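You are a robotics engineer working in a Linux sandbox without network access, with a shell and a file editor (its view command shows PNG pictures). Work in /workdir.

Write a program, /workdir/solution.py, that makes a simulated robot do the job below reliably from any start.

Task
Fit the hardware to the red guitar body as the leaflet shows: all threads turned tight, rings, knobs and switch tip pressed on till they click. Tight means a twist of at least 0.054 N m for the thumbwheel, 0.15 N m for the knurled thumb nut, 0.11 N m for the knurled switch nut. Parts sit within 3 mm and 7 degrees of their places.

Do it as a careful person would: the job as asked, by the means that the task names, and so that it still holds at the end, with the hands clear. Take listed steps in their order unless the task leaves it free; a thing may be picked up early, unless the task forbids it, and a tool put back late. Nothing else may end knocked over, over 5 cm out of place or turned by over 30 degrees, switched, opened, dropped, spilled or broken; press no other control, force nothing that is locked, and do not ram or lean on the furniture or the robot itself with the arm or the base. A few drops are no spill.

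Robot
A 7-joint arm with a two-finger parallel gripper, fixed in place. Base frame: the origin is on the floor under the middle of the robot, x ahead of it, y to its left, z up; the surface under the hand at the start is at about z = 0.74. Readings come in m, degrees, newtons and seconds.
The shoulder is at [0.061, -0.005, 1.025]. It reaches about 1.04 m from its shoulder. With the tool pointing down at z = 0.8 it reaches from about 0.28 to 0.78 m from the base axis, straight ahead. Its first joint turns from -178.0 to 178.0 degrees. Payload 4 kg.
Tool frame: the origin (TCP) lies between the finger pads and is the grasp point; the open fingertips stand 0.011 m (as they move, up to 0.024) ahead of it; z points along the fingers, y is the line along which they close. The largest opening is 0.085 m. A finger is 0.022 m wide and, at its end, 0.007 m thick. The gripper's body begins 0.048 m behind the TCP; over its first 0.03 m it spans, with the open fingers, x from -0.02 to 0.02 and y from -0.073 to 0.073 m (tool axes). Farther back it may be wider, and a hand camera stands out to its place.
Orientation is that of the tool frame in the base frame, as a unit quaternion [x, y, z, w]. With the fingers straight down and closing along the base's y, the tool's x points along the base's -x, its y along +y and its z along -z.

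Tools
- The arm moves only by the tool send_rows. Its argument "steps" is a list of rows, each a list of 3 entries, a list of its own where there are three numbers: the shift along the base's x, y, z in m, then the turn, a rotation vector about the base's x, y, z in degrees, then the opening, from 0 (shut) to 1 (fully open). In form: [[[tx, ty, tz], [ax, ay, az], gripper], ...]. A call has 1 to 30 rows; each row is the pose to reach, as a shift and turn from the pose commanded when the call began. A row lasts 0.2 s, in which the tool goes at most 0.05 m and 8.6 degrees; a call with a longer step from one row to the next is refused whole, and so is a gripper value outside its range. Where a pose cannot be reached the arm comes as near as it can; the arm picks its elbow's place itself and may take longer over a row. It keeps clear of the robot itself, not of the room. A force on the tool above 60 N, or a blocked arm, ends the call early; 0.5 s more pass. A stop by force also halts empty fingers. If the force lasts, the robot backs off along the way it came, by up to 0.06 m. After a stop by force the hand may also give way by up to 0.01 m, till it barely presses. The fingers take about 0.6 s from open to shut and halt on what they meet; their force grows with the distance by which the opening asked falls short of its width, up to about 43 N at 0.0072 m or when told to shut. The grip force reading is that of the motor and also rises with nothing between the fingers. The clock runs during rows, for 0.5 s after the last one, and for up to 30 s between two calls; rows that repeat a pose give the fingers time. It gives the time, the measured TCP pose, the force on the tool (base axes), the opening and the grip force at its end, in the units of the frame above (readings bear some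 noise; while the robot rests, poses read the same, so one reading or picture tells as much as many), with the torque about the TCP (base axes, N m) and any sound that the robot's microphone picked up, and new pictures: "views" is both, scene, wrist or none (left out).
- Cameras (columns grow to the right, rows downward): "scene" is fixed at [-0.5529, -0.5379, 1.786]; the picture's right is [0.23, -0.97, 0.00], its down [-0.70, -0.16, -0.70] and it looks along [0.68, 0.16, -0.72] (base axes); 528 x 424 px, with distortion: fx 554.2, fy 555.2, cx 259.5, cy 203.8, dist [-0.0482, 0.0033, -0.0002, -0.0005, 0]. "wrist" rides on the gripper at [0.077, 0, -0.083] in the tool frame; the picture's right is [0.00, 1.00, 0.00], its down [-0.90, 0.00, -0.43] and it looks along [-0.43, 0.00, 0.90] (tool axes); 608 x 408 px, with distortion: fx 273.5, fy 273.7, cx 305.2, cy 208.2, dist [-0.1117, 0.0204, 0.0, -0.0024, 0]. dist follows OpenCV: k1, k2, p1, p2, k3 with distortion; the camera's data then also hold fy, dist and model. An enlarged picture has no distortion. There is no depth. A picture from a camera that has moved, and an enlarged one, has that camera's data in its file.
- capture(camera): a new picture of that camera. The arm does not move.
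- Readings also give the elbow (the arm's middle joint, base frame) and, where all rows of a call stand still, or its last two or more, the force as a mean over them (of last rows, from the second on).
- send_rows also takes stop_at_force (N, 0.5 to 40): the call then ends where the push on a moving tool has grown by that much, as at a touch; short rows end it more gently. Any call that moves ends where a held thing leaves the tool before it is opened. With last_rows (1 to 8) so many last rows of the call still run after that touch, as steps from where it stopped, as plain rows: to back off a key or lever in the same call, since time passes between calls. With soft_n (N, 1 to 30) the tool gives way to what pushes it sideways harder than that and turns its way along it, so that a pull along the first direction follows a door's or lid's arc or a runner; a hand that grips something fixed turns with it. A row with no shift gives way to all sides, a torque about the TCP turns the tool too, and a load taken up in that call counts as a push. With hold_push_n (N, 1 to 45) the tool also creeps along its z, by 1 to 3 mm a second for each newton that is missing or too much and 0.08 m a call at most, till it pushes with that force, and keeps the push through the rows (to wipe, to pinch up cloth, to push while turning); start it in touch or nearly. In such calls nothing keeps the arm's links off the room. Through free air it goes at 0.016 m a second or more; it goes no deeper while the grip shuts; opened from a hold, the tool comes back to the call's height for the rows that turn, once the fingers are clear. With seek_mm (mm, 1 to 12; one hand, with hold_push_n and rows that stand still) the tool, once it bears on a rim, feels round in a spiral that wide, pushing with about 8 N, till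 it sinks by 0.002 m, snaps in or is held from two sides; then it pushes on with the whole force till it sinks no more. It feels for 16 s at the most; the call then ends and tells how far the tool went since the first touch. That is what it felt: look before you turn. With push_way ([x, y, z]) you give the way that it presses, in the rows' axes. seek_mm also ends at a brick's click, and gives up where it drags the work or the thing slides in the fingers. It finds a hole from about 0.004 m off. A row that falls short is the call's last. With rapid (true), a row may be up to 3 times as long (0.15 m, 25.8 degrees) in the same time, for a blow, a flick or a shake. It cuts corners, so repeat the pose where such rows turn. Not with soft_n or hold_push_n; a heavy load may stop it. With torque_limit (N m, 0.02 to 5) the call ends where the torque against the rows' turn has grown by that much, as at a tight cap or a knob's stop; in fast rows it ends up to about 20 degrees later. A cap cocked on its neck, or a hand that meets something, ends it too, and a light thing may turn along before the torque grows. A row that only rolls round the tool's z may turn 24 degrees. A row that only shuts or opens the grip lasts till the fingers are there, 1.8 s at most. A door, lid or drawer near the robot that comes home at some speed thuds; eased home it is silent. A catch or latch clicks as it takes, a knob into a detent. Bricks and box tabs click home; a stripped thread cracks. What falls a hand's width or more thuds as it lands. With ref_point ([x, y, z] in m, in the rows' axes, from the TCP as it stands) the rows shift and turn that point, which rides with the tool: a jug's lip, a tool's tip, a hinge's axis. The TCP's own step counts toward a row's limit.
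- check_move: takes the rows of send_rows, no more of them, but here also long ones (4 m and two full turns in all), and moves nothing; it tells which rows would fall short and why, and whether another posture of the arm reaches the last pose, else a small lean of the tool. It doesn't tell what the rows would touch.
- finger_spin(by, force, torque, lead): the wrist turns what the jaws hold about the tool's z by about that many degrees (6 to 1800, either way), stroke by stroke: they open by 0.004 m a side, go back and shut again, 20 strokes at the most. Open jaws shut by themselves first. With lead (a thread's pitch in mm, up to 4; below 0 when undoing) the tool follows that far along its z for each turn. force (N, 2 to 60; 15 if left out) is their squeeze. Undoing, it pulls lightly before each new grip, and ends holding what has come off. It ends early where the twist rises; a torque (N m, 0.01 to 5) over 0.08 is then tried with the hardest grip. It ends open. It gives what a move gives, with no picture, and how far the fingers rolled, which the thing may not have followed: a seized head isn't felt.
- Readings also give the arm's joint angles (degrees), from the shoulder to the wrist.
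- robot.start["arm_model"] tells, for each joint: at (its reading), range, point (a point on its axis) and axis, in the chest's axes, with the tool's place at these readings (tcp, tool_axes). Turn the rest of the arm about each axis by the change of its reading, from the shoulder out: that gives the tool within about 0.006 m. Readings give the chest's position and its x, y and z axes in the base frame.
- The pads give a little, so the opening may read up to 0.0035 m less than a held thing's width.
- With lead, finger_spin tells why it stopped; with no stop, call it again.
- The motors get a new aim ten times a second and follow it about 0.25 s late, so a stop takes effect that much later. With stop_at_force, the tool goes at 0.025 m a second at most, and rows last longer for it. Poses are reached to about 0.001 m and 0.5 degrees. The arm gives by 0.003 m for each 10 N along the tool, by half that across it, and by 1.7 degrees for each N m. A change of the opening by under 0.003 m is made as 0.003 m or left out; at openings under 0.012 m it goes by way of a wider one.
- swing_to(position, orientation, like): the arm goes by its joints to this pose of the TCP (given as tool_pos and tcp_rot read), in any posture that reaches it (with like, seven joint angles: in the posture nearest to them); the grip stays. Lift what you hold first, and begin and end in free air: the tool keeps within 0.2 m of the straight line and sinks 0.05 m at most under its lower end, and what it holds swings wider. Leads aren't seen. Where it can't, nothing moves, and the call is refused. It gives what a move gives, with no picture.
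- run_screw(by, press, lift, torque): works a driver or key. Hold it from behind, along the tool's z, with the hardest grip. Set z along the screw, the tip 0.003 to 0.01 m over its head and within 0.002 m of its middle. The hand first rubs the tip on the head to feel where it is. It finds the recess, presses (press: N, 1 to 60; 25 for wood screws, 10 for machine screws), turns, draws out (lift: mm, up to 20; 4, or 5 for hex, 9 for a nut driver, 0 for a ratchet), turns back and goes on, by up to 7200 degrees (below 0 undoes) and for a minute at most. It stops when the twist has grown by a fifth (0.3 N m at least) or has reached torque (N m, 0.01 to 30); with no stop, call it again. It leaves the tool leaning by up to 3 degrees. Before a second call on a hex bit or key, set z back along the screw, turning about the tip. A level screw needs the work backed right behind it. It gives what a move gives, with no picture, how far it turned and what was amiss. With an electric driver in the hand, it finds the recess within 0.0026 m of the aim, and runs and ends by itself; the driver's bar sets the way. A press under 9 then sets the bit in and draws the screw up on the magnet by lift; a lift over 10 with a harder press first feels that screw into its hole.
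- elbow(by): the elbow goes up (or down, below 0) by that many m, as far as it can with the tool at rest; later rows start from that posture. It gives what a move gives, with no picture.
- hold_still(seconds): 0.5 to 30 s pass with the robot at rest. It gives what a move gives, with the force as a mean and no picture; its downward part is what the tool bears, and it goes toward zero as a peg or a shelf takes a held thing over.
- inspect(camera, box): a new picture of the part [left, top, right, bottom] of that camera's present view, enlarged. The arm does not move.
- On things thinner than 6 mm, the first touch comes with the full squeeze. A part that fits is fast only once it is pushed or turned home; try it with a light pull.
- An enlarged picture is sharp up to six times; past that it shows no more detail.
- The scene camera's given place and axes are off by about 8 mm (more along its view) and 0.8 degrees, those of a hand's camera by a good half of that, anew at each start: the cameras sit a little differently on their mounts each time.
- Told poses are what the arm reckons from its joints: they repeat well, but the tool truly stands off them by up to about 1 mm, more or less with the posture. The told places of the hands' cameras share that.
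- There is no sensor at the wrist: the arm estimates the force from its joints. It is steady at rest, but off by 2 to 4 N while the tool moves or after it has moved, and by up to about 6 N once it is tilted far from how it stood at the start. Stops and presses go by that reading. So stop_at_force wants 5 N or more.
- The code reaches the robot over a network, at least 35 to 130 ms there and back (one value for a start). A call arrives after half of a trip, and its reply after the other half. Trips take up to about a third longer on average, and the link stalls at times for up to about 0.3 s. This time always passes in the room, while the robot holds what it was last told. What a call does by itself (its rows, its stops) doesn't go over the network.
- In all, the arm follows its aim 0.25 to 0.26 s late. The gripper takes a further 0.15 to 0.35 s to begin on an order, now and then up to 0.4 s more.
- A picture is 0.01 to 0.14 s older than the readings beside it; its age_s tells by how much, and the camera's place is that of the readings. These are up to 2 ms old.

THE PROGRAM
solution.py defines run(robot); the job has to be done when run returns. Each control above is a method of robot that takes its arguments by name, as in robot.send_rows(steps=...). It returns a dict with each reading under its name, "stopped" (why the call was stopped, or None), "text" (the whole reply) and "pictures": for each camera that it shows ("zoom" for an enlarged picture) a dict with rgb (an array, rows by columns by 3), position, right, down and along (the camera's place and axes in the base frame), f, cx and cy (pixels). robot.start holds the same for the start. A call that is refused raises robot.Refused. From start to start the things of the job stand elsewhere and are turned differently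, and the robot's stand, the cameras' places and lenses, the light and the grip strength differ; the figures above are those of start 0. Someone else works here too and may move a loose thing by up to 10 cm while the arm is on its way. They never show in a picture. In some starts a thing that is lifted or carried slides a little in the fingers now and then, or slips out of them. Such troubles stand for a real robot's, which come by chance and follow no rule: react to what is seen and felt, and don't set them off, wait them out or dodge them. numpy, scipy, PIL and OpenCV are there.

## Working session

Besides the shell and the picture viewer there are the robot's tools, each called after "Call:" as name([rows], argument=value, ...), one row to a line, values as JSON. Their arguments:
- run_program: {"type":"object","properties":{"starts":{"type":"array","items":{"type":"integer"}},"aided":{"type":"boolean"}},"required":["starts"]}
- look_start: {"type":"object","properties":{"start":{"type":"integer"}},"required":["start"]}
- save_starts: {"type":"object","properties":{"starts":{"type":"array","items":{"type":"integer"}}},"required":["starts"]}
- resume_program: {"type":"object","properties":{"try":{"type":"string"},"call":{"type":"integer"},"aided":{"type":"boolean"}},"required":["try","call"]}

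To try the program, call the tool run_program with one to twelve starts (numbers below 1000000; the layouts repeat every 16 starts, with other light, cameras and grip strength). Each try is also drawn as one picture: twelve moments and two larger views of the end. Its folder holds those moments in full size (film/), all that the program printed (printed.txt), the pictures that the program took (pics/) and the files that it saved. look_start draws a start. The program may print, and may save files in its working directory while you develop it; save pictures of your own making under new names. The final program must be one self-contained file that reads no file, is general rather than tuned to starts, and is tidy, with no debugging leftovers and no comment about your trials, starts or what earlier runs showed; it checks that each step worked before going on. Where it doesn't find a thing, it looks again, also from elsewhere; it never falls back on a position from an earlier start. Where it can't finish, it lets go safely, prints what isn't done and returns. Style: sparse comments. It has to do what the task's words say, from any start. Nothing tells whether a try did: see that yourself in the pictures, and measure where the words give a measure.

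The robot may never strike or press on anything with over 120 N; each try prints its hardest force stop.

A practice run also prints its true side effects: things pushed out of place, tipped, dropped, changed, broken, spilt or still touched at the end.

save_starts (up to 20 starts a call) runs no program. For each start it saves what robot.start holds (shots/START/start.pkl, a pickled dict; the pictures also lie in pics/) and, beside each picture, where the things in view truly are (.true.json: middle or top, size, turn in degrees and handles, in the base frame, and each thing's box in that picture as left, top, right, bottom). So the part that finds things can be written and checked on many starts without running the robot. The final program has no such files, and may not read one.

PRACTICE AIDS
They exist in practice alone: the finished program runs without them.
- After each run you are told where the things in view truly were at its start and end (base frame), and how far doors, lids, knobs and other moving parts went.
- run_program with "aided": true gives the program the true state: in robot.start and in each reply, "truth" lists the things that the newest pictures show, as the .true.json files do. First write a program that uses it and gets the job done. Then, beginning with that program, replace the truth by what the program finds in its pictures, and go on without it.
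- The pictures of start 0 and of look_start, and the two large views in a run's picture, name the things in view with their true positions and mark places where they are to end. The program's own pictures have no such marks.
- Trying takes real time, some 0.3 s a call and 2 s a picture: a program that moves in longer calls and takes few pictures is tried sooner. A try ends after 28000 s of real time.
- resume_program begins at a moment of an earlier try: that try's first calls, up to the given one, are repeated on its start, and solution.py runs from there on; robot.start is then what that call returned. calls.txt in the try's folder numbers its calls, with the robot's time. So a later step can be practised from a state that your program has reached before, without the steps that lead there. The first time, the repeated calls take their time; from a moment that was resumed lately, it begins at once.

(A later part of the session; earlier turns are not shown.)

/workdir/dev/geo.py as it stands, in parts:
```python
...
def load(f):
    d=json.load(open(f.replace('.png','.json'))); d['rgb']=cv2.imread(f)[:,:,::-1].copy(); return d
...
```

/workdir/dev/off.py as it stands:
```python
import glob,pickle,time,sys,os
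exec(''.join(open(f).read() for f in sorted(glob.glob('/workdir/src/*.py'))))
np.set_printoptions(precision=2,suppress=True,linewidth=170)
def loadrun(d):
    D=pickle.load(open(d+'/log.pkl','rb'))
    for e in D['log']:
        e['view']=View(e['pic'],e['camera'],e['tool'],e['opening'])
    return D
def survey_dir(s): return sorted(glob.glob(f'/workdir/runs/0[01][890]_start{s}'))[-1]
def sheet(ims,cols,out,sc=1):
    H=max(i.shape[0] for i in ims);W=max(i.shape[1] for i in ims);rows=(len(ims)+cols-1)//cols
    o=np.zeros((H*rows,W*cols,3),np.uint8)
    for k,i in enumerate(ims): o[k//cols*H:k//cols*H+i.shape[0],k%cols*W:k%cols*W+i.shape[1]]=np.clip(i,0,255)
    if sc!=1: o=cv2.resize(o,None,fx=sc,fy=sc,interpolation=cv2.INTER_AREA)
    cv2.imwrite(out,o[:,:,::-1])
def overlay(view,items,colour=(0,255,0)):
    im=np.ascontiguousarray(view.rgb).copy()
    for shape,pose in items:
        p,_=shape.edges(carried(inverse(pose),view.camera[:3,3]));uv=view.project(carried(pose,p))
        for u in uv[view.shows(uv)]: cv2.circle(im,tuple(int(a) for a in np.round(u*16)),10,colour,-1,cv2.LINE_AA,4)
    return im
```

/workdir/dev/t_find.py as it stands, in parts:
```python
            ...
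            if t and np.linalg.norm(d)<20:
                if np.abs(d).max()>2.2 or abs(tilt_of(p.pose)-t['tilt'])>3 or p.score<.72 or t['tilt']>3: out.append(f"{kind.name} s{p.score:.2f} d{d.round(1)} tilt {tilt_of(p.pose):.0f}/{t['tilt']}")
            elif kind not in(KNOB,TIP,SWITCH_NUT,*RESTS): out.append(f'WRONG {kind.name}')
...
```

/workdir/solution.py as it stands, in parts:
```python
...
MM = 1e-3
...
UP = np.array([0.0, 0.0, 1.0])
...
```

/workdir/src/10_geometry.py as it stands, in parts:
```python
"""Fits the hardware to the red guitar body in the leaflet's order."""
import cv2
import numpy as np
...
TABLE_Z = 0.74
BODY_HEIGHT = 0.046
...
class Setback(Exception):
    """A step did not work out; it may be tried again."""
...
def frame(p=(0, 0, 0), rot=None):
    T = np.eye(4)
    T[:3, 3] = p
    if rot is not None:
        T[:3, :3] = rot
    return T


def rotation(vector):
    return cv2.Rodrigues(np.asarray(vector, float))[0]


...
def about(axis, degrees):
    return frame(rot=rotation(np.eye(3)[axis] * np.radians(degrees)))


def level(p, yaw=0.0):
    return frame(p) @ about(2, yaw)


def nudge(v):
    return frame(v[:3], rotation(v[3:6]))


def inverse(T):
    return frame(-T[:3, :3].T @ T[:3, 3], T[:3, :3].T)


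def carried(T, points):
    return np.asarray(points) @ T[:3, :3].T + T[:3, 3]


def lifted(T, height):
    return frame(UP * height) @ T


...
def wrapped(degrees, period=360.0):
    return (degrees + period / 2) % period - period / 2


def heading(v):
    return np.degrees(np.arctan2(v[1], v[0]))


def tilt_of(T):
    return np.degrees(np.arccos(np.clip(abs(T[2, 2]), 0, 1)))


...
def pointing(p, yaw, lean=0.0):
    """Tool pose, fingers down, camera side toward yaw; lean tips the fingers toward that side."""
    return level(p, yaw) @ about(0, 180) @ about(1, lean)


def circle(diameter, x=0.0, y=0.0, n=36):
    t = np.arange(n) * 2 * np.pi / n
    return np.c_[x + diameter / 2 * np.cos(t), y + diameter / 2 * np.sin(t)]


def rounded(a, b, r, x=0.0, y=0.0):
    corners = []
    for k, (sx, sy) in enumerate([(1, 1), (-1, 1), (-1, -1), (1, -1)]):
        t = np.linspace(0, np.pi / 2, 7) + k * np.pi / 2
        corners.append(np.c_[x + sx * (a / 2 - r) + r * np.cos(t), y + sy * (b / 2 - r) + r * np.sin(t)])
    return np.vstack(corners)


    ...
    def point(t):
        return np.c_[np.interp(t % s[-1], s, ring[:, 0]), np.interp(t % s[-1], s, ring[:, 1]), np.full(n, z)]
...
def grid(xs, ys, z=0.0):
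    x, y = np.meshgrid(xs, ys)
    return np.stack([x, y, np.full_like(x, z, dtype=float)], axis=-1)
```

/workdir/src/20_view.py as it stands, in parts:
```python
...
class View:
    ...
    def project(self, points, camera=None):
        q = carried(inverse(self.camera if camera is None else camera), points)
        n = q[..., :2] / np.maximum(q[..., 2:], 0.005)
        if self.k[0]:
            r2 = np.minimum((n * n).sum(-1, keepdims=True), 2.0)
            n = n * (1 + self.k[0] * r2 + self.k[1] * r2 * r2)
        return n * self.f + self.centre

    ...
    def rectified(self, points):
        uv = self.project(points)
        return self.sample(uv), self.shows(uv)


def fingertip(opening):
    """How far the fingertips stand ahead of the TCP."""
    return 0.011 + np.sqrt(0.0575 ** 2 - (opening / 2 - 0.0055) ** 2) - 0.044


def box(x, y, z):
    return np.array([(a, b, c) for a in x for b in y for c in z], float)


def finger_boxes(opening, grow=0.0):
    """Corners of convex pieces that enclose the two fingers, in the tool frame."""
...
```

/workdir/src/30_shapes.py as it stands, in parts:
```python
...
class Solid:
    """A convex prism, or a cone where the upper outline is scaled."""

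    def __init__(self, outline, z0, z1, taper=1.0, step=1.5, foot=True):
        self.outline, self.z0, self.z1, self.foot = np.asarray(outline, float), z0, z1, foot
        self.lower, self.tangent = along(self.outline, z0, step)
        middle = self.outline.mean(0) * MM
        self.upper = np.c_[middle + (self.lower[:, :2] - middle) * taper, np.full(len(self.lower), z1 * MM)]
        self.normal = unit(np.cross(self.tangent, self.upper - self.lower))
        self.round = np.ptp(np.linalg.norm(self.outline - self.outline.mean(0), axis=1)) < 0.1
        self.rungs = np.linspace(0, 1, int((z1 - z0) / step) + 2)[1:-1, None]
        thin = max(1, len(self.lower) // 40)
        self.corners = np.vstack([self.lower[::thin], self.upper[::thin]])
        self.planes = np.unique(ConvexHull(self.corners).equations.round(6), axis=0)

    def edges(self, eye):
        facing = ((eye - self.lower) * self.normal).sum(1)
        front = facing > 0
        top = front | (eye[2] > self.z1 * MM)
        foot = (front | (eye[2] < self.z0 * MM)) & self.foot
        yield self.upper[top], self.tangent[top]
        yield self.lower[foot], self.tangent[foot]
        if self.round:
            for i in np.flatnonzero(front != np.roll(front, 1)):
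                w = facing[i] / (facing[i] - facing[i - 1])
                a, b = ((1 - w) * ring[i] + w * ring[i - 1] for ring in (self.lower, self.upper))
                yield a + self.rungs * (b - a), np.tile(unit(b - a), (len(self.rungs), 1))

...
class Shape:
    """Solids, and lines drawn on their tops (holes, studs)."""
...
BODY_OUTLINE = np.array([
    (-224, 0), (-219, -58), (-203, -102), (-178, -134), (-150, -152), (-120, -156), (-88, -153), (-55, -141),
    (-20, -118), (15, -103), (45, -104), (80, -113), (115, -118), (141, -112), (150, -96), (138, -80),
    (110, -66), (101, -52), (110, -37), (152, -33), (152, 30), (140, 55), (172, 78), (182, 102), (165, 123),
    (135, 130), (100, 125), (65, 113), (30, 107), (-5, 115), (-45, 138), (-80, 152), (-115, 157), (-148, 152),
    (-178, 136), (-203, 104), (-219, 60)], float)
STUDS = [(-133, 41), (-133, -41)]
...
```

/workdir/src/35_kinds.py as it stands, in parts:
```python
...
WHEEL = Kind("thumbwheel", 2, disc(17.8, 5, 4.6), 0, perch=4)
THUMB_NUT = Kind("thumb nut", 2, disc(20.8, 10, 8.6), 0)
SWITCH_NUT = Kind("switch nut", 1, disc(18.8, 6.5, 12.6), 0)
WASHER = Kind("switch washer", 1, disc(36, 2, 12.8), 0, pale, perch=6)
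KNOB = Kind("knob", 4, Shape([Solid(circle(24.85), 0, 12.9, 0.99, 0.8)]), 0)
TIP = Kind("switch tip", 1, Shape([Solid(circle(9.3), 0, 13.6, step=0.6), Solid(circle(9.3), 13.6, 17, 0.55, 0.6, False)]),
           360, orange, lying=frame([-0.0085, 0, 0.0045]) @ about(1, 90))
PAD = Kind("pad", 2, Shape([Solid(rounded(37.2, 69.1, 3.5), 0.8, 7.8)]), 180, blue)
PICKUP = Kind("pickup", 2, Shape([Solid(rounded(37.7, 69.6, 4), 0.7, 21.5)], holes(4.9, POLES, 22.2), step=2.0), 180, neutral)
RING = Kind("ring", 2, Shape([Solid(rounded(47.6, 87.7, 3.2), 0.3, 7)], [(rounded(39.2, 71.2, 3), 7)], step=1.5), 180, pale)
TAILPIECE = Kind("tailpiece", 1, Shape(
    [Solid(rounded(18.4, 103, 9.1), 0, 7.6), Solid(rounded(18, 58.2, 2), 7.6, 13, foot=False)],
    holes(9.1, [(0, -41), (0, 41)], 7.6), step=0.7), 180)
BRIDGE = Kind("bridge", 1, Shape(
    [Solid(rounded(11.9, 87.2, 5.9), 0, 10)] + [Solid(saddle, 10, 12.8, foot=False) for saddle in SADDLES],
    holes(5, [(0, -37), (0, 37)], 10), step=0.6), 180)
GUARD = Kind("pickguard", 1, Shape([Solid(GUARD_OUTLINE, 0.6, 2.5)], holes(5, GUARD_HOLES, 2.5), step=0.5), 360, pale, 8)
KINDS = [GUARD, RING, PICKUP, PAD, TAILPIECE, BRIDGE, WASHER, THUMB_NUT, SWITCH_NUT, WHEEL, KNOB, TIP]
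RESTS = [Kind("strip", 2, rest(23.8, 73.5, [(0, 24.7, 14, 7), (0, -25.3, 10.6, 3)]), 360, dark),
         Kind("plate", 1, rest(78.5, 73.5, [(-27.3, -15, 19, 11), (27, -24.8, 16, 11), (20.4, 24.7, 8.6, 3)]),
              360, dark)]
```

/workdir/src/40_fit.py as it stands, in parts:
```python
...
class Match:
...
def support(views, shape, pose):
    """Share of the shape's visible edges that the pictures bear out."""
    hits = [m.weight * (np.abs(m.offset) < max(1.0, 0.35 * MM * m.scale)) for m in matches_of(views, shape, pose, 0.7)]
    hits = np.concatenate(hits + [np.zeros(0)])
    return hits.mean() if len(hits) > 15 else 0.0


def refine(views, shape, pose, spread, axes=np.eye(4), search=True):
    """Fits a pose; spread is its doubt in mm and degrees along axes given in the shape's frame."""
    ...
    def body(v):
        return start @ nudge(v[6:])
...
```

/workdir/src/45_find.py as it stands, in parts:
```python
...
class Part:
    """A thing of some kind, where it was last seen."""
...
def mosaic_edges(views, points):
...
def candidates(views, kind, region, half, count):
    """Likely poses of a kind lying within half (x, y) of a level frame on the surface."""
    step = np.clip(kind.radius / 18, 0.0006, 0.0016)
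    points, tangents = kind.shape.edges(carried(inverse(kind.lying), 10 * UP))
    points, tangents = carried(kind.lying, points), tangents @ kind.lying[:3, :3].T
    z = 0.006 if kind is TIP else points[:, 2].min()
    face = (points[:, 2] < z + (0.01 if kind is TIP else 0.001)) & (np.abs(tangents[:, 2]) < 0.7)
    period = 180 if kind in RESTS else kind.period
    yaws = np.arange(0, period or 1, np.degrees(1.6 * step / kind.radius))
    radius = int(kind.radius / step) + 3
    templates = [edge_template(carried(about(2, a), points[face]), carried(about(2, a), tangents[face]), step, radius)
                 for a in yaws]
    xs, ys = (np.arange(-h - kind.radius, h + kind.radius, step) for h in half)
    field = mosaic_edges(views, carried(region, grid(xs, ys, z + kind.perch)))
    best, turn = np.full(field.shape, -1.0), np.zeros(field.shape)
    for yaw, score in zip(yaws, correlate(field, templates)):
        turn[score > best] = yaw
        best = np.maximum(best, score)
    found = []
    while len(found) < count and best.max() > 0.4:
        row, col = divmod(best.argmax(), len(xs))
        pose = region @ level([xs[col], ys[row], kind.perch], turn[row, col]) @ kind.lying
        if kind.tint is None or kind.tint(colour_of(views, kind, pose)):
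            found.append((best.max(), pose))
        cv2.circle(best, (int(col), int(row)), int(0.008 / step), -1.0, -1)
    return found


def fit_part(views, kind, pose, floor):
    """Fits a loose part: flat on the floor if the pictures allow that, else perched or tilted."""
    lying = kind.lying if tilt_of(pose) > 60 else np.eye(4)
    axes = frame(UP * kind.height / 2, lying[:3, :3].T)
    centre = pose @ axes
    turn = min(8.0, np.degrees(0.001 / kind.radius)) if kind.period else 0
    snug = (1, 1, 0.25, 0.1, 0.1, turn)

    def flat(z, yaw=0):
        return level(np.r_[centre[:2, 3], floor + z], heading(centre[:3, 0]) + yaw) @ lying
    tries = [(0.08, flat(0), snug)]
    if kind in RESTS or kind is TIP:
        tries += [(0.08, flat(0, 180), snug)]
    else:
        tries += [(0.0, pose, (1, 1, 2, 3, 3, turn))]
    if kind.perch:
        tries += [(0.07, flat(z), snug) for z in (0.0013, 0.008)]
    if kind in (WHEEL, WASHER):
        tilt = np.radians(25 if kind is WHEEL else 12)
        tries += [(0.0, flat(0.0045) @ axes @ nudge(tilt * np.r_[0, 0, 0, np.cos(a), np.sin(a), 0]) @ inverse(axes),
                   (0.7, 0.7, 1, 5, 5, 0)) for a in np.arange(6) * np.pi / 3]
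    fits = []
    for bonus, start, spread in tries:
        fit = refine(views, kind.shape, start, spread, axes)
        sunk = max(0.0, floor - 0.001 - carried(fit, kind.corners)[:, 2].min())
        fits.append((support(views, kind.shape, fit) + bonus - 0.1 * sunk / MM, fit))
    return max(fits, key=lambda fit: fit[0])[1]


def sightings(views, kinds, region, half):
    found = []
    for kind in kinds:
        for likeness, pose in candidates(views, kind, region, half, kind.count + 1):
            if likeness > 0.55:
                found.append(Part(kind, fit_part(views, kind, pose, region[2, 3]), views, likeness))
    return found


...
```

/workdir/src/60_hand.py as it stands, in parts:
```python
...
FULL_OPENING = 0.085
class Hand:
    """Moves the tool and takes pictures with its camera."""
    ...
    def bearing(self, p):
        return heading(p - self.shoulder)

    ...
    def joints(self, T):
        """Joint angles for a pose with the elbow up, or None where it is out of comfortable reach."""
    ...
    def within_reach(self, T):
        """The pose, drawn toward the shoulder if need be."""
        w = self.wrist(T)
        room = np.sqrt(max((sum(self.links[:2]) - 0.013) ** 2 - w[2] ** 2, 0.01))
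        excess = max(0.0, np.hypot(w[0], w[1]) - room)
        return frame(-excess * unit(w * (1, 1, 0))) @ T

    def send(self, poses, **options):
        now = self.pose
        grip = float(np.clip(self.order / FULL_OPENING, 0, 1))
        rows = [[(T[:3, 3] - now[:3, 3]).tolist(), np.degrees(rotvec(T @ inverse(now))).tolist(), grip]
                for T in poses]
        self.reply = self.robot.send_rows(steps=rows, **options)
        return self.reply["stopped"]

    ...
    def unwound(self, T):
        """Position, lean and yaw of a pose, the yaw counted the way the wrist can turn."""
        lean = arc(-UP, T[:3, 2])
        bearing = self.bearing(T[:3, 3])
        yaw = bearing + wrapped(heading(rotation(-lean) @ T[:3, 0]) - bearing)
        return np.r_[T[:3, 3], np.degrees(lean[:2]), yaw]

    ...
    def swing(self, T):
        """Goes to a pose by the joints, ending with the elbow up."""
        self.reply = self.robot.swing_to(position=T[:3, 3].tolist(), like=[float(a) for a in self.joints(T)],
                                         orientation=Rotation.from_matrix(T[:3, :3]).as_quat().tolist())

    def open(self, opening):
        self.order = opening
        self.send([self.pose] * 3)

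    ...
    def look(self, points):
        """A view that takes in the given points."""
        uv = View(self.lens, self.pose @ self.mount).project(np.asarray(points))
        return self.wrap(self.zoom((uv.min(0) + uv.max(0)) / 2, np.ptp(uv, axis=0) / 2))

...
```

View /workdir/v/a.png

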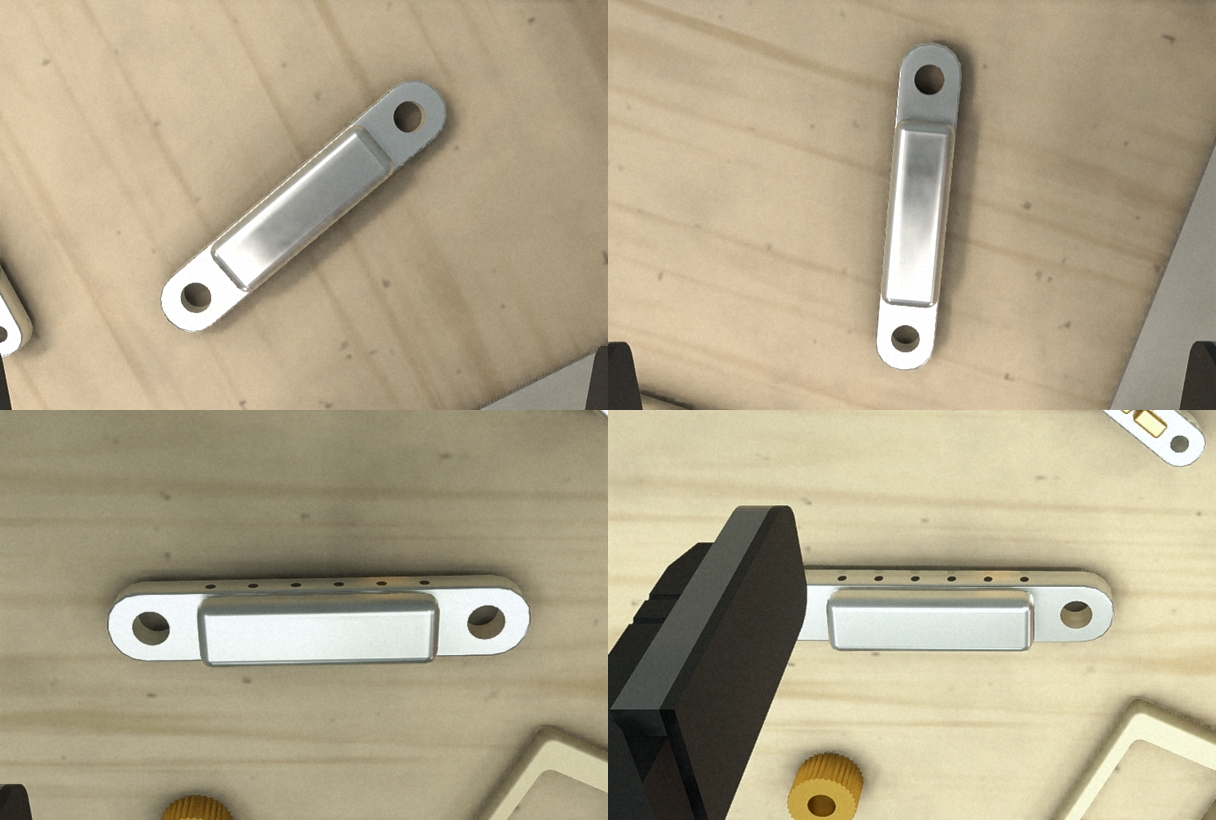

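```bash
cd /workdir && cat > dev/sub.py <<'EOF'
def sub(p,*pairs):
    s=open('/workdir/'+p).read()
    for a,b in pairs:
        assert a in s,(p,a);s=s.replace(a,b)
    open('/workdir/'+p,'w').write(s)
def between(p,a,b,new):
    s=open('/workdir/'+p).read();i=s.index(a);j=s.index(b,i) if b else len(s)
    open('/workdir/'+p,'w').write(s[:i]+new+s[j:])
EOF
python3 - <<'EOF'
exec(open('/workdir/dev/sub.py').read())
sub('src/30_shapes.py',('step=1.5, foot=True):\n        self.outline, self.z0, self.z1, self.foot = np.asarray(outline, float), z0, z1, foot','step=1.5, foot=True, top=True):\n        self.outline, self.z0, self.z1, self.foot, self.top = np.asarray(outline, float), z0, z1, foot, top'),
('top = front | (eye[2] > self.z1 * MM)','top = (front | (eye[2] > self.z1 * MM)) & self.top'),
('where the upper outline is scaled."""','where the upper outline is scaled; foot and top tell which rims show."""'))
sub('src/35_kinds.py',('7.6, 13, foot=False)','7.6, 14.5, foot=False, top=False)'))
sub('src/45_find.py',('z = 0.006 if kind is TIP else points[:, 2].min()\n    face = (points[:, 2] < z + (0.01 if kind is TIP else 0.001)) &','z = 0.006 if kind is TIP else kind.shape.solids[0].z1 * MM\n    face = (np.abs(points[:, 2] - z) < (0.01 if kind is TIP else 0.001)) &'))
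between('src/45_find.py','def fit_part','def sightings','''def fit_part(views, kind, pose, floor, leeway):
    """Fits a loose part: flat on the floor or on a rest, unless a tilted pose does better by the leeway."""
    lying = kind.lying if tilt_of(pose) > 60 else np.eye(4)
    axes = frame(UP * kind.height / 2, lying[:3, :3].T)
    centre = pose @ axes
    turn = min(8.0, np.degrees(0.001 / kind.radius)) if kind.period else 0
    snug = (1, 1, 0.25, 0.1, 0.1, turn)

    def flat(z, yaw=0):
        return level(np.r_[centre[:2, 3], floor + z], heading(centre[:3, 0]) + yaw) @ lying

    def rated(start, spread, bonus):
        fit = refine(views, kind.shape, start, spread, axes)
        sunk = max(0.0, floor - 0.001 - carried(fit, kind.corners)[:, 2].min())
        return support(views, kind.shape, fit) + bonus - 0.1 * sunk / MM, fit
    fits = [rated(flat(z), snug, leeway - z) for z in ((0, 0.0013, 0.008) if kind.perch else (0,))]
    if kind in RESTS or tilt_of(pose) > 60:
        fits.append(rated(flat(0, 180), snug, leeway))
    elif max(merit for merit, _ in fits) < 0.97:
        fits.append(rated(pose, (1, 1, 2, 3, 3, turn), 0))
        for a in np.arange(6 * (kind in (WHEEL, WASHER))) * np.pi / 3:
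            tipped = nudge(np.radians(25 if kind is WHEEL else 12) * np.r_[0, 0, 0, np.cos(a), np.sin(a), 0])
            fits.append(rated(flat(0.004) @ axes @ tipped @ inverse(axes), (0.7, 0.7, 1, 5, 5, 0), 0))
    return max(fits, key=lambda fit: fit[0])[1]


''')
sub('src/45_find.py',('pose, region[2, 3]), views','pose, region[2, 3], 0.3), views'),('if likeness > 0.55:','if likeness > 0.45:'))
sub('dev/t_find.py',("or abs(tilt_of(p.pose)-t['tilt'])>3 or","or"),("np.abs(d).max()>2.2","np.abs(d[:2]).max()>2.2"))
EOF
export OMP_NUM_THREADS=1 OPENBLAS_NUM_THREADS=1; (python3 dev/t_find.py 0 1 2 3 4 5 6 7 > v/o1.txt 2>&1 &  python3 dev/t_find.py 8 9 10 11 12 13 14 15 > v/o2.txt 2>&1; wait); cat v/o1.txt v/o2.txt;  python3 - <<'EOF'
exec(open('/workdir/dev/off.py').read())
for s in (8,11,14):
    D=pickle.load(open(survey_dir(s)+'/log.pkl','rb'))
    print(s,[(carried(inverse(D['body']),t['centre'])*1e3).round().tolist() for t in D['truth'] if 'nut' in t['name']])
EOF
```

```text
0 11s tailpiece s0.71 d[ 0.  -1.   0.3] tilt 0/0; switch washer s0.98 d[-1.   0.2 -4.9] tilt 0/11; thumbwheel s0.87 d[-0.3 -0.4 -4.5] tilt 0/25; knob s0.71 d[ 0.4 -0.1 -0.6] tilt 0/0 | free rejects []
1 11s switch tip s0.72 [226 159  66]; plate s0.68 [ 99 106 107] | free rejects []
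2 15s pickup s0.62 d[ 2.3 -1.6  0.1] tilt 0/0; thumbwheel s0.84 d[ 0.5 -0.2 -5.5] tilt 0/31 | free rejects []
3 13s pickup s0.71 d[ 1.  -1.2 -0.1] tilt 0/0; MISSING knob | free rejects []
4 11s pickup s0.66 d[ 0.7  0.4 -0.5] tilt 0/0; switch washer s0.99 d[-0.9  0.8 -4.7] tilt 0/11 | free rejects []
5 12s thumbwheel s0.93 d[-0.6  0.  -2.6] tilt 0/10 | free rejects []
6 12s pickup s0.72 d[-0.2 -0.7 -0.5] tilt 0/0; tailpiece s0.63 d[-0.  -0.7  0.3] tilt 0/0; bridge s0.67 d[ 1.  -0.4 -0.6] tilt 0/0; MISSING thumbwheel; knob s0.86 d[ 0.1 -0.3 -1.7] tilt 0/4; knob s0.67 [77 69 65]; plate s0.71 [86 86 92] | free rejects []
7 11s tailpiece s0.72 d[-0.5 -0.1  0.5] tilt 0/0 | free rejects []
8 11s MISSING thumb nut; thumbwheel s0.92 d[ 0.1  0.7 -2.6] tilt 0/9 | free rejects []
9 11s  | free rejects []
10 13s tailpiece s0.71 d[ 1.6 -0.6  0.2] tilt 0/0; MISSING knob; knob s0.79 d[ 2.6 -2.  -0.5] tilt 0/0; switch tip s0.65 [232 155  63] | free rejects []
11 12s pickup s0.71 d[-1.2  0.4 -0.7] tilt 0/0; tailpiece s0.75 d[ 1.6 -2.7  0.3] tilt 0/0; MISSING thumb nut | free rejects []
12 11s switch washer s0.99 d[ 0.1 -0.7 -4.9] tilt 0/12; thumbwheel s0.88 d[-2.5 -0.2 -8.4] tilt 0/0; MISSING knob | free rejects []
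13 12s switch washer s0.94 d[-0.1 -0.3 -3.6] tilt 0/13 | free rejects []
14 11s switch washer s0.99 d[-0.3 -0.3 -3.5] tilt 0/12; MISSING thumb nut; strip s0.68 [ 92 101 113] | free rejects [('bridge', 0.55)]
15 11s tailpiece s0.71 d[1.  1.4 0.4] tilt 0/0; plate s0.64 [85 87 92] | free rejects []
8 [[-287.0, 126.0, -40.0], [-122.0, -193.0, -40.0]]
11 [[-270.0, 60.0, -40.0], [-169.0, -198.0, -40.0]]
14 [[-181.0, -197.0, -40.0], [-304.0, -174.0, -40.0]]
```

```bash
cd /workdir
python3 - <<'EOF'
exec(open('/workdir/dev/sub.py').read())
between('src/30_shapes.py','STUDS = ',None,'''STUDS = [(-133, 41), (-133, -41)]
POSTS = [(-89, 37), (-89, -37)]
SWITCH = (129, 92)
POTS = [(-177, -84), (-134, -113), (-83, -113), (-35, -92)]
PEGS = [(5, -61), (53, -84), (93, -69)]
CAVITIES = [(-45, 0), (45, 0)]
CAVITY_DEPTH = 20
RIMS = {at: (rounded(39.3, 71.3, 3, *at), 0) for at in CAVITIES}
CAVITY_RIMS = Shape([], RIMS.values(), step=2.5)


def collar(at, diameter, z0, z1):
    return [Solid(circle(diameter, *at), z0, z1, step=0.8, foot=False)]


def pin(at, diameter, z0, z1, chamfer, top):
    return collar(at, diameter, z0, z1 - chamfer) + [
        Solid(circle(diameter, *at), z1 - chamfer, z1, top / diameter, 0.6, foot=False)]


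FITTINGS = {at: collar(at, 13.4, 0, 2.1) + pin(at, 7.9, 2.1, 21.1, 1.6, 6) for at in STUDS}
FITTINGS.update({at: collar(at, 9.4, 0, 3.1) + pin(at, 4, 3.1, 19.1, 1.3, 2) for at in POSTS})
FITTINGS.update({at: collar(at, 10.5, 0, 7.2) + pin(at, 4.4, 7.2, 13.2, 1.3, 2.6) for at in PEGS})
FITTINGS.update({at: pin(at, 6, 2.3, 12.2, 1.3, 4.2) for at in POTS})
FITTINGS[SWITCH] = pin(SWITCH, 11.7, 0, 9, 1.3, 10) + collar(SWITCH, 5.9, 9, 12.1) + pin(SWITCH, 3.6, 12.1, 21, 1.1, 2.2)
''')
between('src/60_hand.py','    def follow(','    def swing(','''    def path(self, waypoints):
        """Poses a row apart from the first waypoint to the last."""
        states = [self.unwound(T) for T in waypoints]
        poses = [waypoints[0]]
        for a, b in zip(states, states[1:]):
            turn = np.linalg.norm(b[3:5] - a[3:5]) + abs(b[5] - a[5])
            n = int(1 + max(np.linalg.norm(b[:3] - a[:3]) / 0.025, turn / 7.5))
            for s in np.linspace(a, b, n + 1)[1:]:
                lean = rotation(np.radians([s[3], s[4], 0]))
                poses.append(self.within_reach(frame(s[:3], lean @ pointing(s[:3], s[5])[:3, :3])))
        return poses[:-1] + waypoints[-1:]

    def follow(self, waypoints):
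        """Goes through free air by way of the given poses."""
        poses = [self.pose]
        for T in waypoints:
            poses += self.path([poses[-1], T])[1:]
        for i in range(1, len(poses), 22):
            if self.send(poses[i:i + 22]):
                raise Setback(f"the arm was stopped on its way ({self.reply['stopped']})")

''')
EOF
cat > src/50_room.py <<'EOF'


# ---------------------------------------------------------------- free room

def filled(corners, n=7):
    """Points on the surface of a box given by its eight corners."""
    w = np.c_[np.linspace(1, 0, n), np.linspace(0, 1, n)]
    points = np.einsum("ia,jb,kc,abcd->ijkd", w, w, w, corners.reshape(2, 2, 2, 3))
    shell = np.ones((n, n, n), bool)
    shell[1:-1, 1:-1, 1:-1] = False
    return points[shell]


HAND_BODY = np.vstack([filled(box(*limits) * MM) for limits in [
    ((-20, 20), (-77, 77), (-95, -60)), ((-38, 38), (-45, 45), (-170, -85)), ((-45, 45), (-45, 45), (-330, -170)),
    ((38, 100), (-16, 16), (-127, -83)), ((38, 82), (-48, 48), (-167, -146)), ((-57, -34), (-20, 20), (-123, -83))]])


@lru_cache(None)
def hand_points(*openings):
    """Points on the fingers' ends, and on the rest of the hand, in the tool frame."""
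    pieces = [[filled(piece) for piece in finger_boxes(opening)] for opening in openings]
    return np.vstack([p for each in pieces for p in each[:4]]), np.vstack(pieces[-1][4:] + [HAND_BODY])


class Relief:
    """The heights of all that stands on the table, on a millimetre grid along the body's axes."""
    CORNER = np.array([-650, -400])
    LEAFLET_FOOT, LEAFLET_SLOPE, LEAFLET_TOP, WALL = 170, 1.9, 0.29, 385

    def __init__(self, body, leaflet, parts):
        self.back = inverse(body)
        self.z = np.full((900, 1300), TABLE_Z, np.float32)
        ys = np.arange(900) + self.CORNER[1]
        left, right = (int(x / MM - self.CORNER[0]) for x in leaflet)
        board = np.clip((ys - self.LEAFLET_FOOT) * MM * self.LEAFLET_SLOPE, 0, self.LEAFLET_TOP)
        self.z[:, left:right] += board[:, None]
        self.z[ys > self.WALL] = TABLE_Z + 0.6
        outline = np.int32(BODY_OUTLINE - self.CORNER)
        cv2.fillPoly(self.z, [outline], body[2, 3])
        cv2.polylines(self.z, [outline], True, body[2, 3], 9)
        for rim, _ in RIMS.values():
            cv2.fillPoly(self.z, [np.int32(np.round(rim - self.CORNER))], body[2, 3] - CAVITY_DEPTH * MM)
        for solid in sum(FITTINGS.values(), []):
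            self.stand(carried(body, solid.corners))
        for part in parts:
            hole = carried(part.pose, RING.shape.marks[0][0]) if part.kind is RING else None
            for solid in part.kind.shape.solids:
                self.stand(carried(part.pose, solid.corners), hole)
        self.grown = {}

    def cells(self, points):
        return np.round(carried(self.back, points)[..., :2] / MM - self.CORNER).astype(np.int32)

    def stand(self, corners, hole=None):
        mask = cv2.fillConvexPoly(np.zeros(self.z.shape, np.uint8), cv2.convexHull(self.cells(corners)), 1)
        if hole is not None:
            cv2.fillConvexPoly(mask, cv2.convexHull(self.cells(hole)), 0)
        np.maximum(self.z, np.float32(corners[:, 2].max()), out=self.z, where=mask > 0)

    def heights(self, points, margin):
        """The greatest height within margin (mm) of each point."""
        if margin not in self.grown:
            kernel = cv2.getStructuringElement(cv2.MORPH_ELLIPSE if margin < 10 else cv2.MORPH_RECT,
                                               (2 * margin + 1,) * 2)
            self.grown[margin] = cv2.dilate(self.z, kernel)
        cells = np.clip(self.cells(points), 0, np.array(self.z.shape[::-1]) - 1)
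        return self.grown[margin][cells[..., 1], cells[..., 0]]

    def depth(self, points, margin):
        return (self.heights(points, margin) - points[:, 2]).max()

    def intrusion(self, tool, openings, margin=1):
        """By how much the tool would have to rise to be clear."""
        ends, others = hand_points(*(round(opening, 3) for opening in openings))
        return max(self.depth(carried(tool, ends), margin), self.depth(carried(tool, others), margin + 5) + 0.005)


def leaflet_sides(views, table):
    """Where the leaflet's stand ends to the left and right, along the body."""
    sides = []
    for xs in (np.arange(-0.3, -0.16, MM), np.arange(0.27, 0.13, -MM)):
        field = mosaic_edges(views, carried(table, grid(xs, np.arange(0.19, 0.31, MM))))
        lines = np.flatnonzero(np.percentile(ndimage.maximum_filter1d(field.real, 3), 25, axis=0) > 0.6)
        sides.append(xs[lines[0] if len(lines) else 0])
    return sides


def bare_spots(views, table):
    """Points of plain table top, each with the room around it."""
    step = 0.003
    points = carried(table, grid(np.arange(-0.5, 0.46, step), np.arange(-0.22, 0.17, step)))
    pictures = [view.rectified(points) for view in views]
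    logs = [np.log(rgb + 5) for rgb, _ in pictures]
    hues = [(log[..., :2] - log[..., 2:]) for log in logs]
    usual = np.median(np.vstack([hue[seen] for hue, (_, seen) in zip(hues, pictures)]), axis=0)
    bare = np.zeros(points.shape[:2], bool)
    for log, hue, (_, seen) in zip(logs, hues, pictures):
        alike = seen & (np.abs(hue - usual).max(-1) < 0.16)
        if alike.sum() > 300:
            bare |= alike & (np.abs(log.mean(-1) - np.median(log.mean(-1)[alike])) < 0.35)
    bare = ndimage.binary_closing(bare, np.ones((3, 3)))
    room = ndimage.distance_transform_edt(bare)[::3, ::3] * step
    return points[::3, ::3][room > 0.015], room[room > 0.015]
EOF
sed -i 's/^import cv2$/from functools import lru_cache\n\nimport cv2/' src/10_geometry.py
cat > dev/t_room.py <<'EOF'
exec(open('/workdir/dev/off.py').read())
K={k.name:k for k in KINDS+RESTS};ims=[]
class P_: pass
for s in range(16):
    D=loadrun(survey_dir(s));body=D['body'];zs=[e['view'] for e in D['log'] if e['tag']=='zone'];table=lifted(body,-.046)
    parts=[]
    for n,P,c,sc in pickle.load(open(f'/workdir/v/find{s}.pkl','rb')):
        p=P_();p.kind=K[n];p.pose=P;parts.append(p)
    sides=leaflet_sides(zs,table);t0=time.time();R=Relief(body,sides,parts);t1=time.time();pts,room=bare_spots(zs,table)
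    print(s,np.round(sides,3),round(t1-t0,2),len(pts),end='; ')
    im=cv2.applyColorMap(np.uint8(np.clip((R.z-.74)/.07,0,1)**.5*255),cv2.COLORMAP_BONE)
    for c,r in zip(R.cells(pts),room): cv2.circle(im,tuple(map(int,c)),3,(0,255,0) if r>.03 else (255,120,0),-1)
    ims.append(im[170:760,150:1120][::-1])
sheet(ims,4,'/workdir/v/a.png',.42)
EOF
python3 dev/t_room.py
```

```text
0 [-0.23  0.2 ] 0.04 1048; 1 [-0.23  0.19] 0.04 958; 2 [-0.23  0.2 ] 0.04 1000; 3 [-0.23  0.2 ] 0.04 891; 4 [-0.24  0.19] 0.04 1073; 5 [-0.24  0.2 ] 0.04 902; 6 [-0.24  0.2 ] 0.04 1081; 7 [-0.24  0.19] 0.04 1019; 8 [-0.24  0.2 ] 0.04 1050; 9 [-0.23  0.19] 0.04 1040; 10 [-0.24  0.19] 0.04 1006; 11 [-0.24  0.2 ] 0.04 1127; 12 [-0.24  0.19] 0.04 975; 13 [-0.24  0.19] 0.04 925; 14 [-0.24  0.19] 0.04 1049; 15 [-0.21  0.22] 0.04 980; 
```

View /workdir/v/a.png

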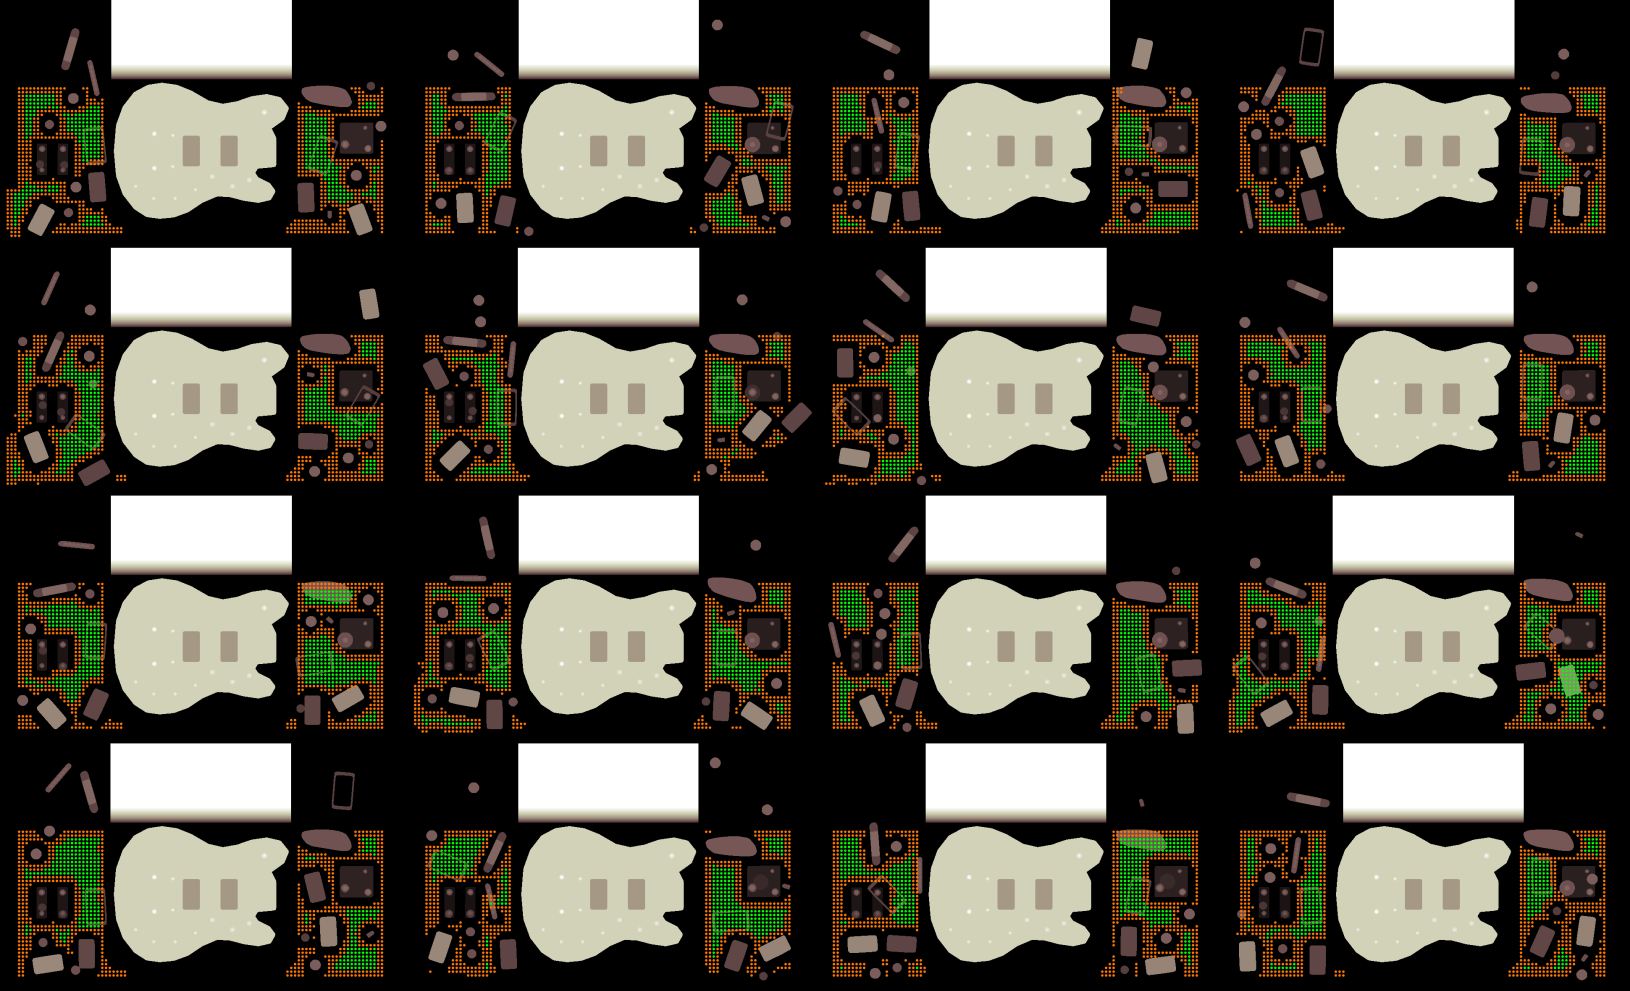

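```bash
cd /workdir && python3 - <<'EOF'
exec(open('/workdir/dev/sub.py').read())
s=open('src/50_room.py').read();open('src/50_room.py','w').write(s[:s.index('\n\ndef bare_spots')])
sub('src/30_shapes.py',('CAVITY_DEPTH = 20\n','CAVITY_DEPTH = 20\nFREE_PATCHES = [((-183, 5), 0), ((112, 12), 0), ((15, 76), 90), ((-105, 103), 90)]\n'))
EOF
cat > src/70_grips.py <<'EOF'


# ---------------------------------------------------------------- grips

class Hold:
    """Two opposite faces to pinch (mm): their distance, top, and how far down the pads should and must reach."""

    def __init__(self, width, top, bite, least, way=None, at=(0, 0), final=True):
        self.width, self.top, self.bite, self.least = np.multiply([width, top, bite, least], MM)
        self.way, self.at, self.final = way, np.r_[at, 0] * MM, final


def spread_along(width, top, bite, least, offset):
    return [Hold(width, top, bite, least, 0, (0, y), final=False) for y in (0, -offset, offset)]


HOLDS = {
    WHEEL: [Hold(18, 5, 6, 2.8)],
    THUMB_NUT: [Hold(21, 10, 8, 4)],
    SWITCH_NUT: [Hold(19, 6.5, 5.8, 3.5)],
    WASHER: [Hold(36, 2, 4, 1.4)],
    KNOB: [Hold(25, 13, 11, 6)],
    TIP: [Hold(9.2, 13.6, 10, 7)],
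    PAD: [Hold(37.5, 8, 3.5, 3, 0), Hold(69.5, 8, 7, 4, 90, final=False)] + spread_along(37.5, 8, 7, 4, 18),
    PICKUP: [Hold(38, 21.5, 8.5, 7, 0), Hold(70, 21.5, 16, 8, 90, final=False)] + spread_along(38, 21.5, 16, 8, 15),
    RING: [Hold(48, 7, 5.8, 3.5, 0)] + spread_along(48, 7, 6, 3, 24)
    + [Hold(8.3, 7, 6, 3, 90, (0, y), final=False) for y in (-39.7, 39.7)],
    TAILPIECE: [Hold(18.4, 14.5, 13, 10, 0), Hold(58.2, 14.5, 6, 5, 90, final=False)]
    + spread_along(18.4, 14.5, 13, 9, 16),
    BRIDGE: [Hold(12, 10, 8.5, 5, 0)] + spread_along(12, 10, 9, 5, 18),
    GUARD: [Hold(45.5, 2.5, 4, 1.8, 80, (22, -0.8)), Hold(45.5, 2.5, 4, 1.8, 85, (0, 2), final=False)],
}
LYING_TIP = [Hold(9.2, 9, 8.6, 7, 90, (x, 0), final=False) for x in (0, 2)]
LEANS = (0, 10, 20, 30, 38, 46, 54, 60, -15, -30)


class Grip:
    """A tool pose on a part, with the opening to come in with."""

    def __init__(self, tool, hold, opening, cost, final):
        self.tool, self.width, self.opening, self.cost, self.final = tool, hold.width, opening, cost, final


def pinch(base, hold, yaw, lean, depth):
    """The tool pose that puts the pads' lowest corners at a depth under the hold's top."""
    T = pointing((0, 0, 0), yaw, lean)
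    slope = np.tan(np.radians(abs(lean) + 0.01))
    side = np.copysign(1, lean)
    corner = carried(T, [-0.011 * side, 0, fingertip(hold.width)])
    back = side * min(0.011 * np.cos(np.radians(lean)), 0.0015 * (1 / slope - slope))
    T[:3, 3] = hold.at + UP * (hold.top - depth) - corner - back * about(2, yaw)[:3, 0]
    return base @ T


def grips(part, relief, hand):
    """All the ways to take hold of a part where it lies, the best first."""
    lying = tilt_of(part.pose) > 60
    base = part.pose @ inverse(part.kind.lying) if lying else part.pose
    outward = hand.bearing(part.middle)
    found = []
    for hold in LYING_TIP if lying else HOLDS[part.kind]:
        if hold.way is None:
            ways = [(outward - heading(base[:3, 0]) + yaw, 0) for yaw in range(-150, 151, 10)]
        else:
            skews = (0, -14, 14, -26, 26) if not hold.final and hold.width < 0.04 and not lying else (0,)
            ways = [(hold.way + side + skew, abs(skew)) for side in (90, -90) for skew in skews]
        for (yaw, skew), lean in product(ways, LEANS):
            tool = pinch(base, hold, yaw, lean, hold.bite)
            if tilt_of(tool) > 62 or abs(tool[2, 1]) > 0.3 or not hand.joints(lifted(tool, 0.012)):
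                continue
            span = hold.width / np.cos(np.radians(skew)) + 0.022 * np.tan(np.radians(skew))
            for gap, margin, penalty in ((0.011, 3, 0), (0.008, 2, 1), (0.005, 1, 3)):
                opening = min(span + gap, FULL_OPENING)
                rise = max(0.0, relief.intrusion(tool, (hold.width, opening), margin) + 0.0004)
                if hold.bite - rise >= hold.least:
                    final = hold.final and lean == 0
                    cost = (penalty + 2 * rise / hold.bite + tilt_of(tool) / 20 + 8 * abs(tool[2, 1]) + skew / 6
                            + abs(wrapped(heading(tool[:3, 0]) - outward)) / 120 + np.linalg.norm(hold.at) * 40)
                    found.append(Grip(lifted(tool, rise), hold, opening, cost, final))
                    break
    return sorted(found, key=lambda grip: grip.cost)
EOF
sed -i 's/^from functools import lru_cache$/from functools import lru_cache\nfrom itertools import product/' src/10_geometry.py
cat > dev/t_grips.py <<'EOF'
exec(open('/workdir/dev/off.py').read())
K={k.name:k for k in KINDS+RESTS}
class R_: pass
for s in map(int,sys.argv[1:]):
    D=loadrun(survey_dir(s));body=D['body'];zs=[e['view'] for e in D['log'] if e['tag']=='zone'];table=lifted(body,-.046)
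    r=R_();r.start=pickle.load(open(f'/workdir/shots/{s}/start.pkl','rb'));h=Hand(r)
    parts=[]
    for n,P,c,sc in pickle.load(open(f'/workdir/v/find{s}.pkl','rb')):
        p=Part.__new__(Part);p.kind=K[n];p.pose=lifted(P,.001);parts.append(p)
    sides=leaflet_sides(zs,table);body=lifted(body,.001);out=[];t0=time.time()
    for p in parts:
        if p.kind in RESTS: continue
        G=grips(p,Relief(body,sides,[q for q in parts if q is not p]),h)
        if not G: out.append(f'{p.kind.name} NONE {(carried(inverse(body),p.middle)*1e3).round()[:2]} r{np.linalg.norm((p.middle-h.shoulder)[:2]):.2f}')
        elif not any(g.final for g in G) and p.kind is not TIP: out.append(f'{p.kind.name} lean{tilt_of(G[0].tool):.0f} c{G[0].cost:.1f} w{G[0].width*1e3:.0f} n{len(G)}')
    print(s,f'{time.time()-t0:.0f}s','; '.join(out))
EOF
export OMP_NUM_THREADS=1 OPENBLAS_NUM_THREADS=1; (python3 dev/t_grips.py 0 1 2 3 4 5 6 7 > v/o1.txt 2>&1 &  python3 dev/t_grips.py 8 9 10 11 12 13 14 15 > v/o2.txt 2>&1; wait); cat v/o1.txt v/o2.txt
```

```text
0 4s switch washer NONE [346.  21.] r0.62; pad lean0 c0.5 w70 n36; ring lean0 c2.2 w8 n119; switch nut lean10 c0.5 w19 n92; thumbwheel NONE [-348.  -34.] r0.56; bridge lean0 c0.8 w12 n60; tailpiece lean20 c1.3 w18 n77
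1 3s ring lean0 c1.9 w8 n92; knob lean30 c1.5 w25 n36; knob lean60 c3.4 w25 n1; bridge NONE [-306.  206.] r0.77
2 3s ring lean0 c2.0 w8 n114; knob lean10 c0.5 w25 n80; knob lean10 c0.5 w25 n101; tailpiece lean30 c1.9 w58 n23; pickup lean38 c4.4 w38 n29
3 3s pickguard lean0 c0.6 w46 n13; ring lean0 c2.5 w8 n6; switch nut lean20 c1.0 w19 n45; knob lean30 c1.5 w25 n26
4 3s switch washer NONE [339.  32.] r0.71; pickguard lean10 c1.0 w46 n12; knob lean15 c1.3 w25 n47; bridge lean10 c0.8 w12 n116; pickup lean60 c4.0 w38 n20
5 3s switch washer NONE [321.  15.] r0.63; switch nut lean10 c0.5 w19 n72; thumbwheel NONE [-401.   -9.] r0.58; knob lean10 c0.6 w25 n43; knob lean20 c1.0 w25 n33; bridge NONE [-252.   93.] r0.61; ring lean0 c2.2 w8 n100
6 3s pad lean20 c1.4 w38 n81; bridge lean20 c1.2 w12 n60; knob lean10 c0.5 w25 n89; tailpiece NONE [-315.  269.] r0.87
7 3s switch washer lean10 c0.5 w36 n103; ring lean0 c2.2 w8 n148; pickguard NONE [277. 130.] r0.79; thumb nut lean20 c1.8 w21 n28; thumbwheel lean10 c1.6 w18 n11; knob NONE [237. 266.] r0.89; knob lean10 c0.5 w25 n111; knob lean10 c0.5 w25 n79; tailpiece lean46 c2.6 w58 n3
8 4s pad lean0 c0.3 w70 n100; pickguard lean20 c1.6 w46 n9; knob lean20 c1.0 w25 n60; thumbwheel NONE [-398.  -10.] r0.53; ring lean0 c2.2 w8 n130; switch nut lean15 c1.7 w19 n18; bridge lean10 c4.0 w12 n5
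9 3s pad lean0 c0.4 w70 n132; knob lean20 c1.0 w25 n34; tailpiece lean46 c6.9 w18 n12
10 3s pickguard NONE [276. 130.] r0.79; ring lean0 c2.2 w8 n103; thumb nut lean10 c0.5 w21 n73; switch nut lean30 c1.5 w19 n26; tailpiece lean38 c4.6 w18 n16
11 4s ring lean0 c1.3 w48 n190; knob lean10 c0.5 w25 n69; bridge lean30 c3.8 w12 n18; switch tip NONE [349. 266.] r0.85
12 3s switch washer NONE [342.  25.] r0.71; ring lean38 c2.1 w48 n20; ring lean0 c2.3 w8 n120; pickguard lean10 c1.1 w46 n11; thumbwheel lean10 c2.9 w18 n6; bridge lean20 c1.5 w12 n84; tailpiece lean15 c1.6 w58 n4
13 3s switch washer NONE [340.  29.] r0.66; knob NONE [233. 313.] r0.88; knob lean30 c1.5 w25 n18; knob lean20 c1.0 w25 n46; knob lean20 c1.0 w25 n62
14 3s switch washer NONE [339.  31.] r0.73; pickguard NONE [277. 130.] r0.79; tailpiece lean10 c0.7 w18 n82; bridge NONE [-251.   45.] r0.65; knob lean10 c0.5 w25 n86
15 3s switch washer lean10 c0.5 w36 n110; pickguard lean38 c3.3 w46 n1; knob lean30 c2.2 w25 n26
```

```bash
cd /workdir && cat > dev/t_leaf.py <<'EOF'
exec(open('/workdir/dev/off.py').read())
D=loadrun('/workdir/runs/011_start1');body=level([.57427,-.02093,.785],-90.04);M=nudge(np.r_[-3.55,-1.56,2.06,.44,-1.24,.56]*1e-3)
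ims=[]
for e in D['log']:
    if e['tag']!='leaf': continue
    v=e['view'];v.camera=v.camera@M;im=v.rgb.copy()
    def line(a,b,c):
        P=np.linspace(a,b,60)*MM;uv=v.project(carried(body,P+[0,0,-.046]))
        for u in uv: cv2.circle(im,tuple(int(x) for x in u),1,c,-1)
    for x in(-231,191):
        line([x,175,0],[x,175+290/1.732,290],(255,0,255));line([x,175,0],[x,400,0],(0,255,0))
    line([-470,385,0],[430,385,0],(0,0,255))
    ims.append(im)
sheet(ims,2,'/workdir/v/a.png')
EOF
python3 dev/t_leaf.py
```

```text
(no output)
```

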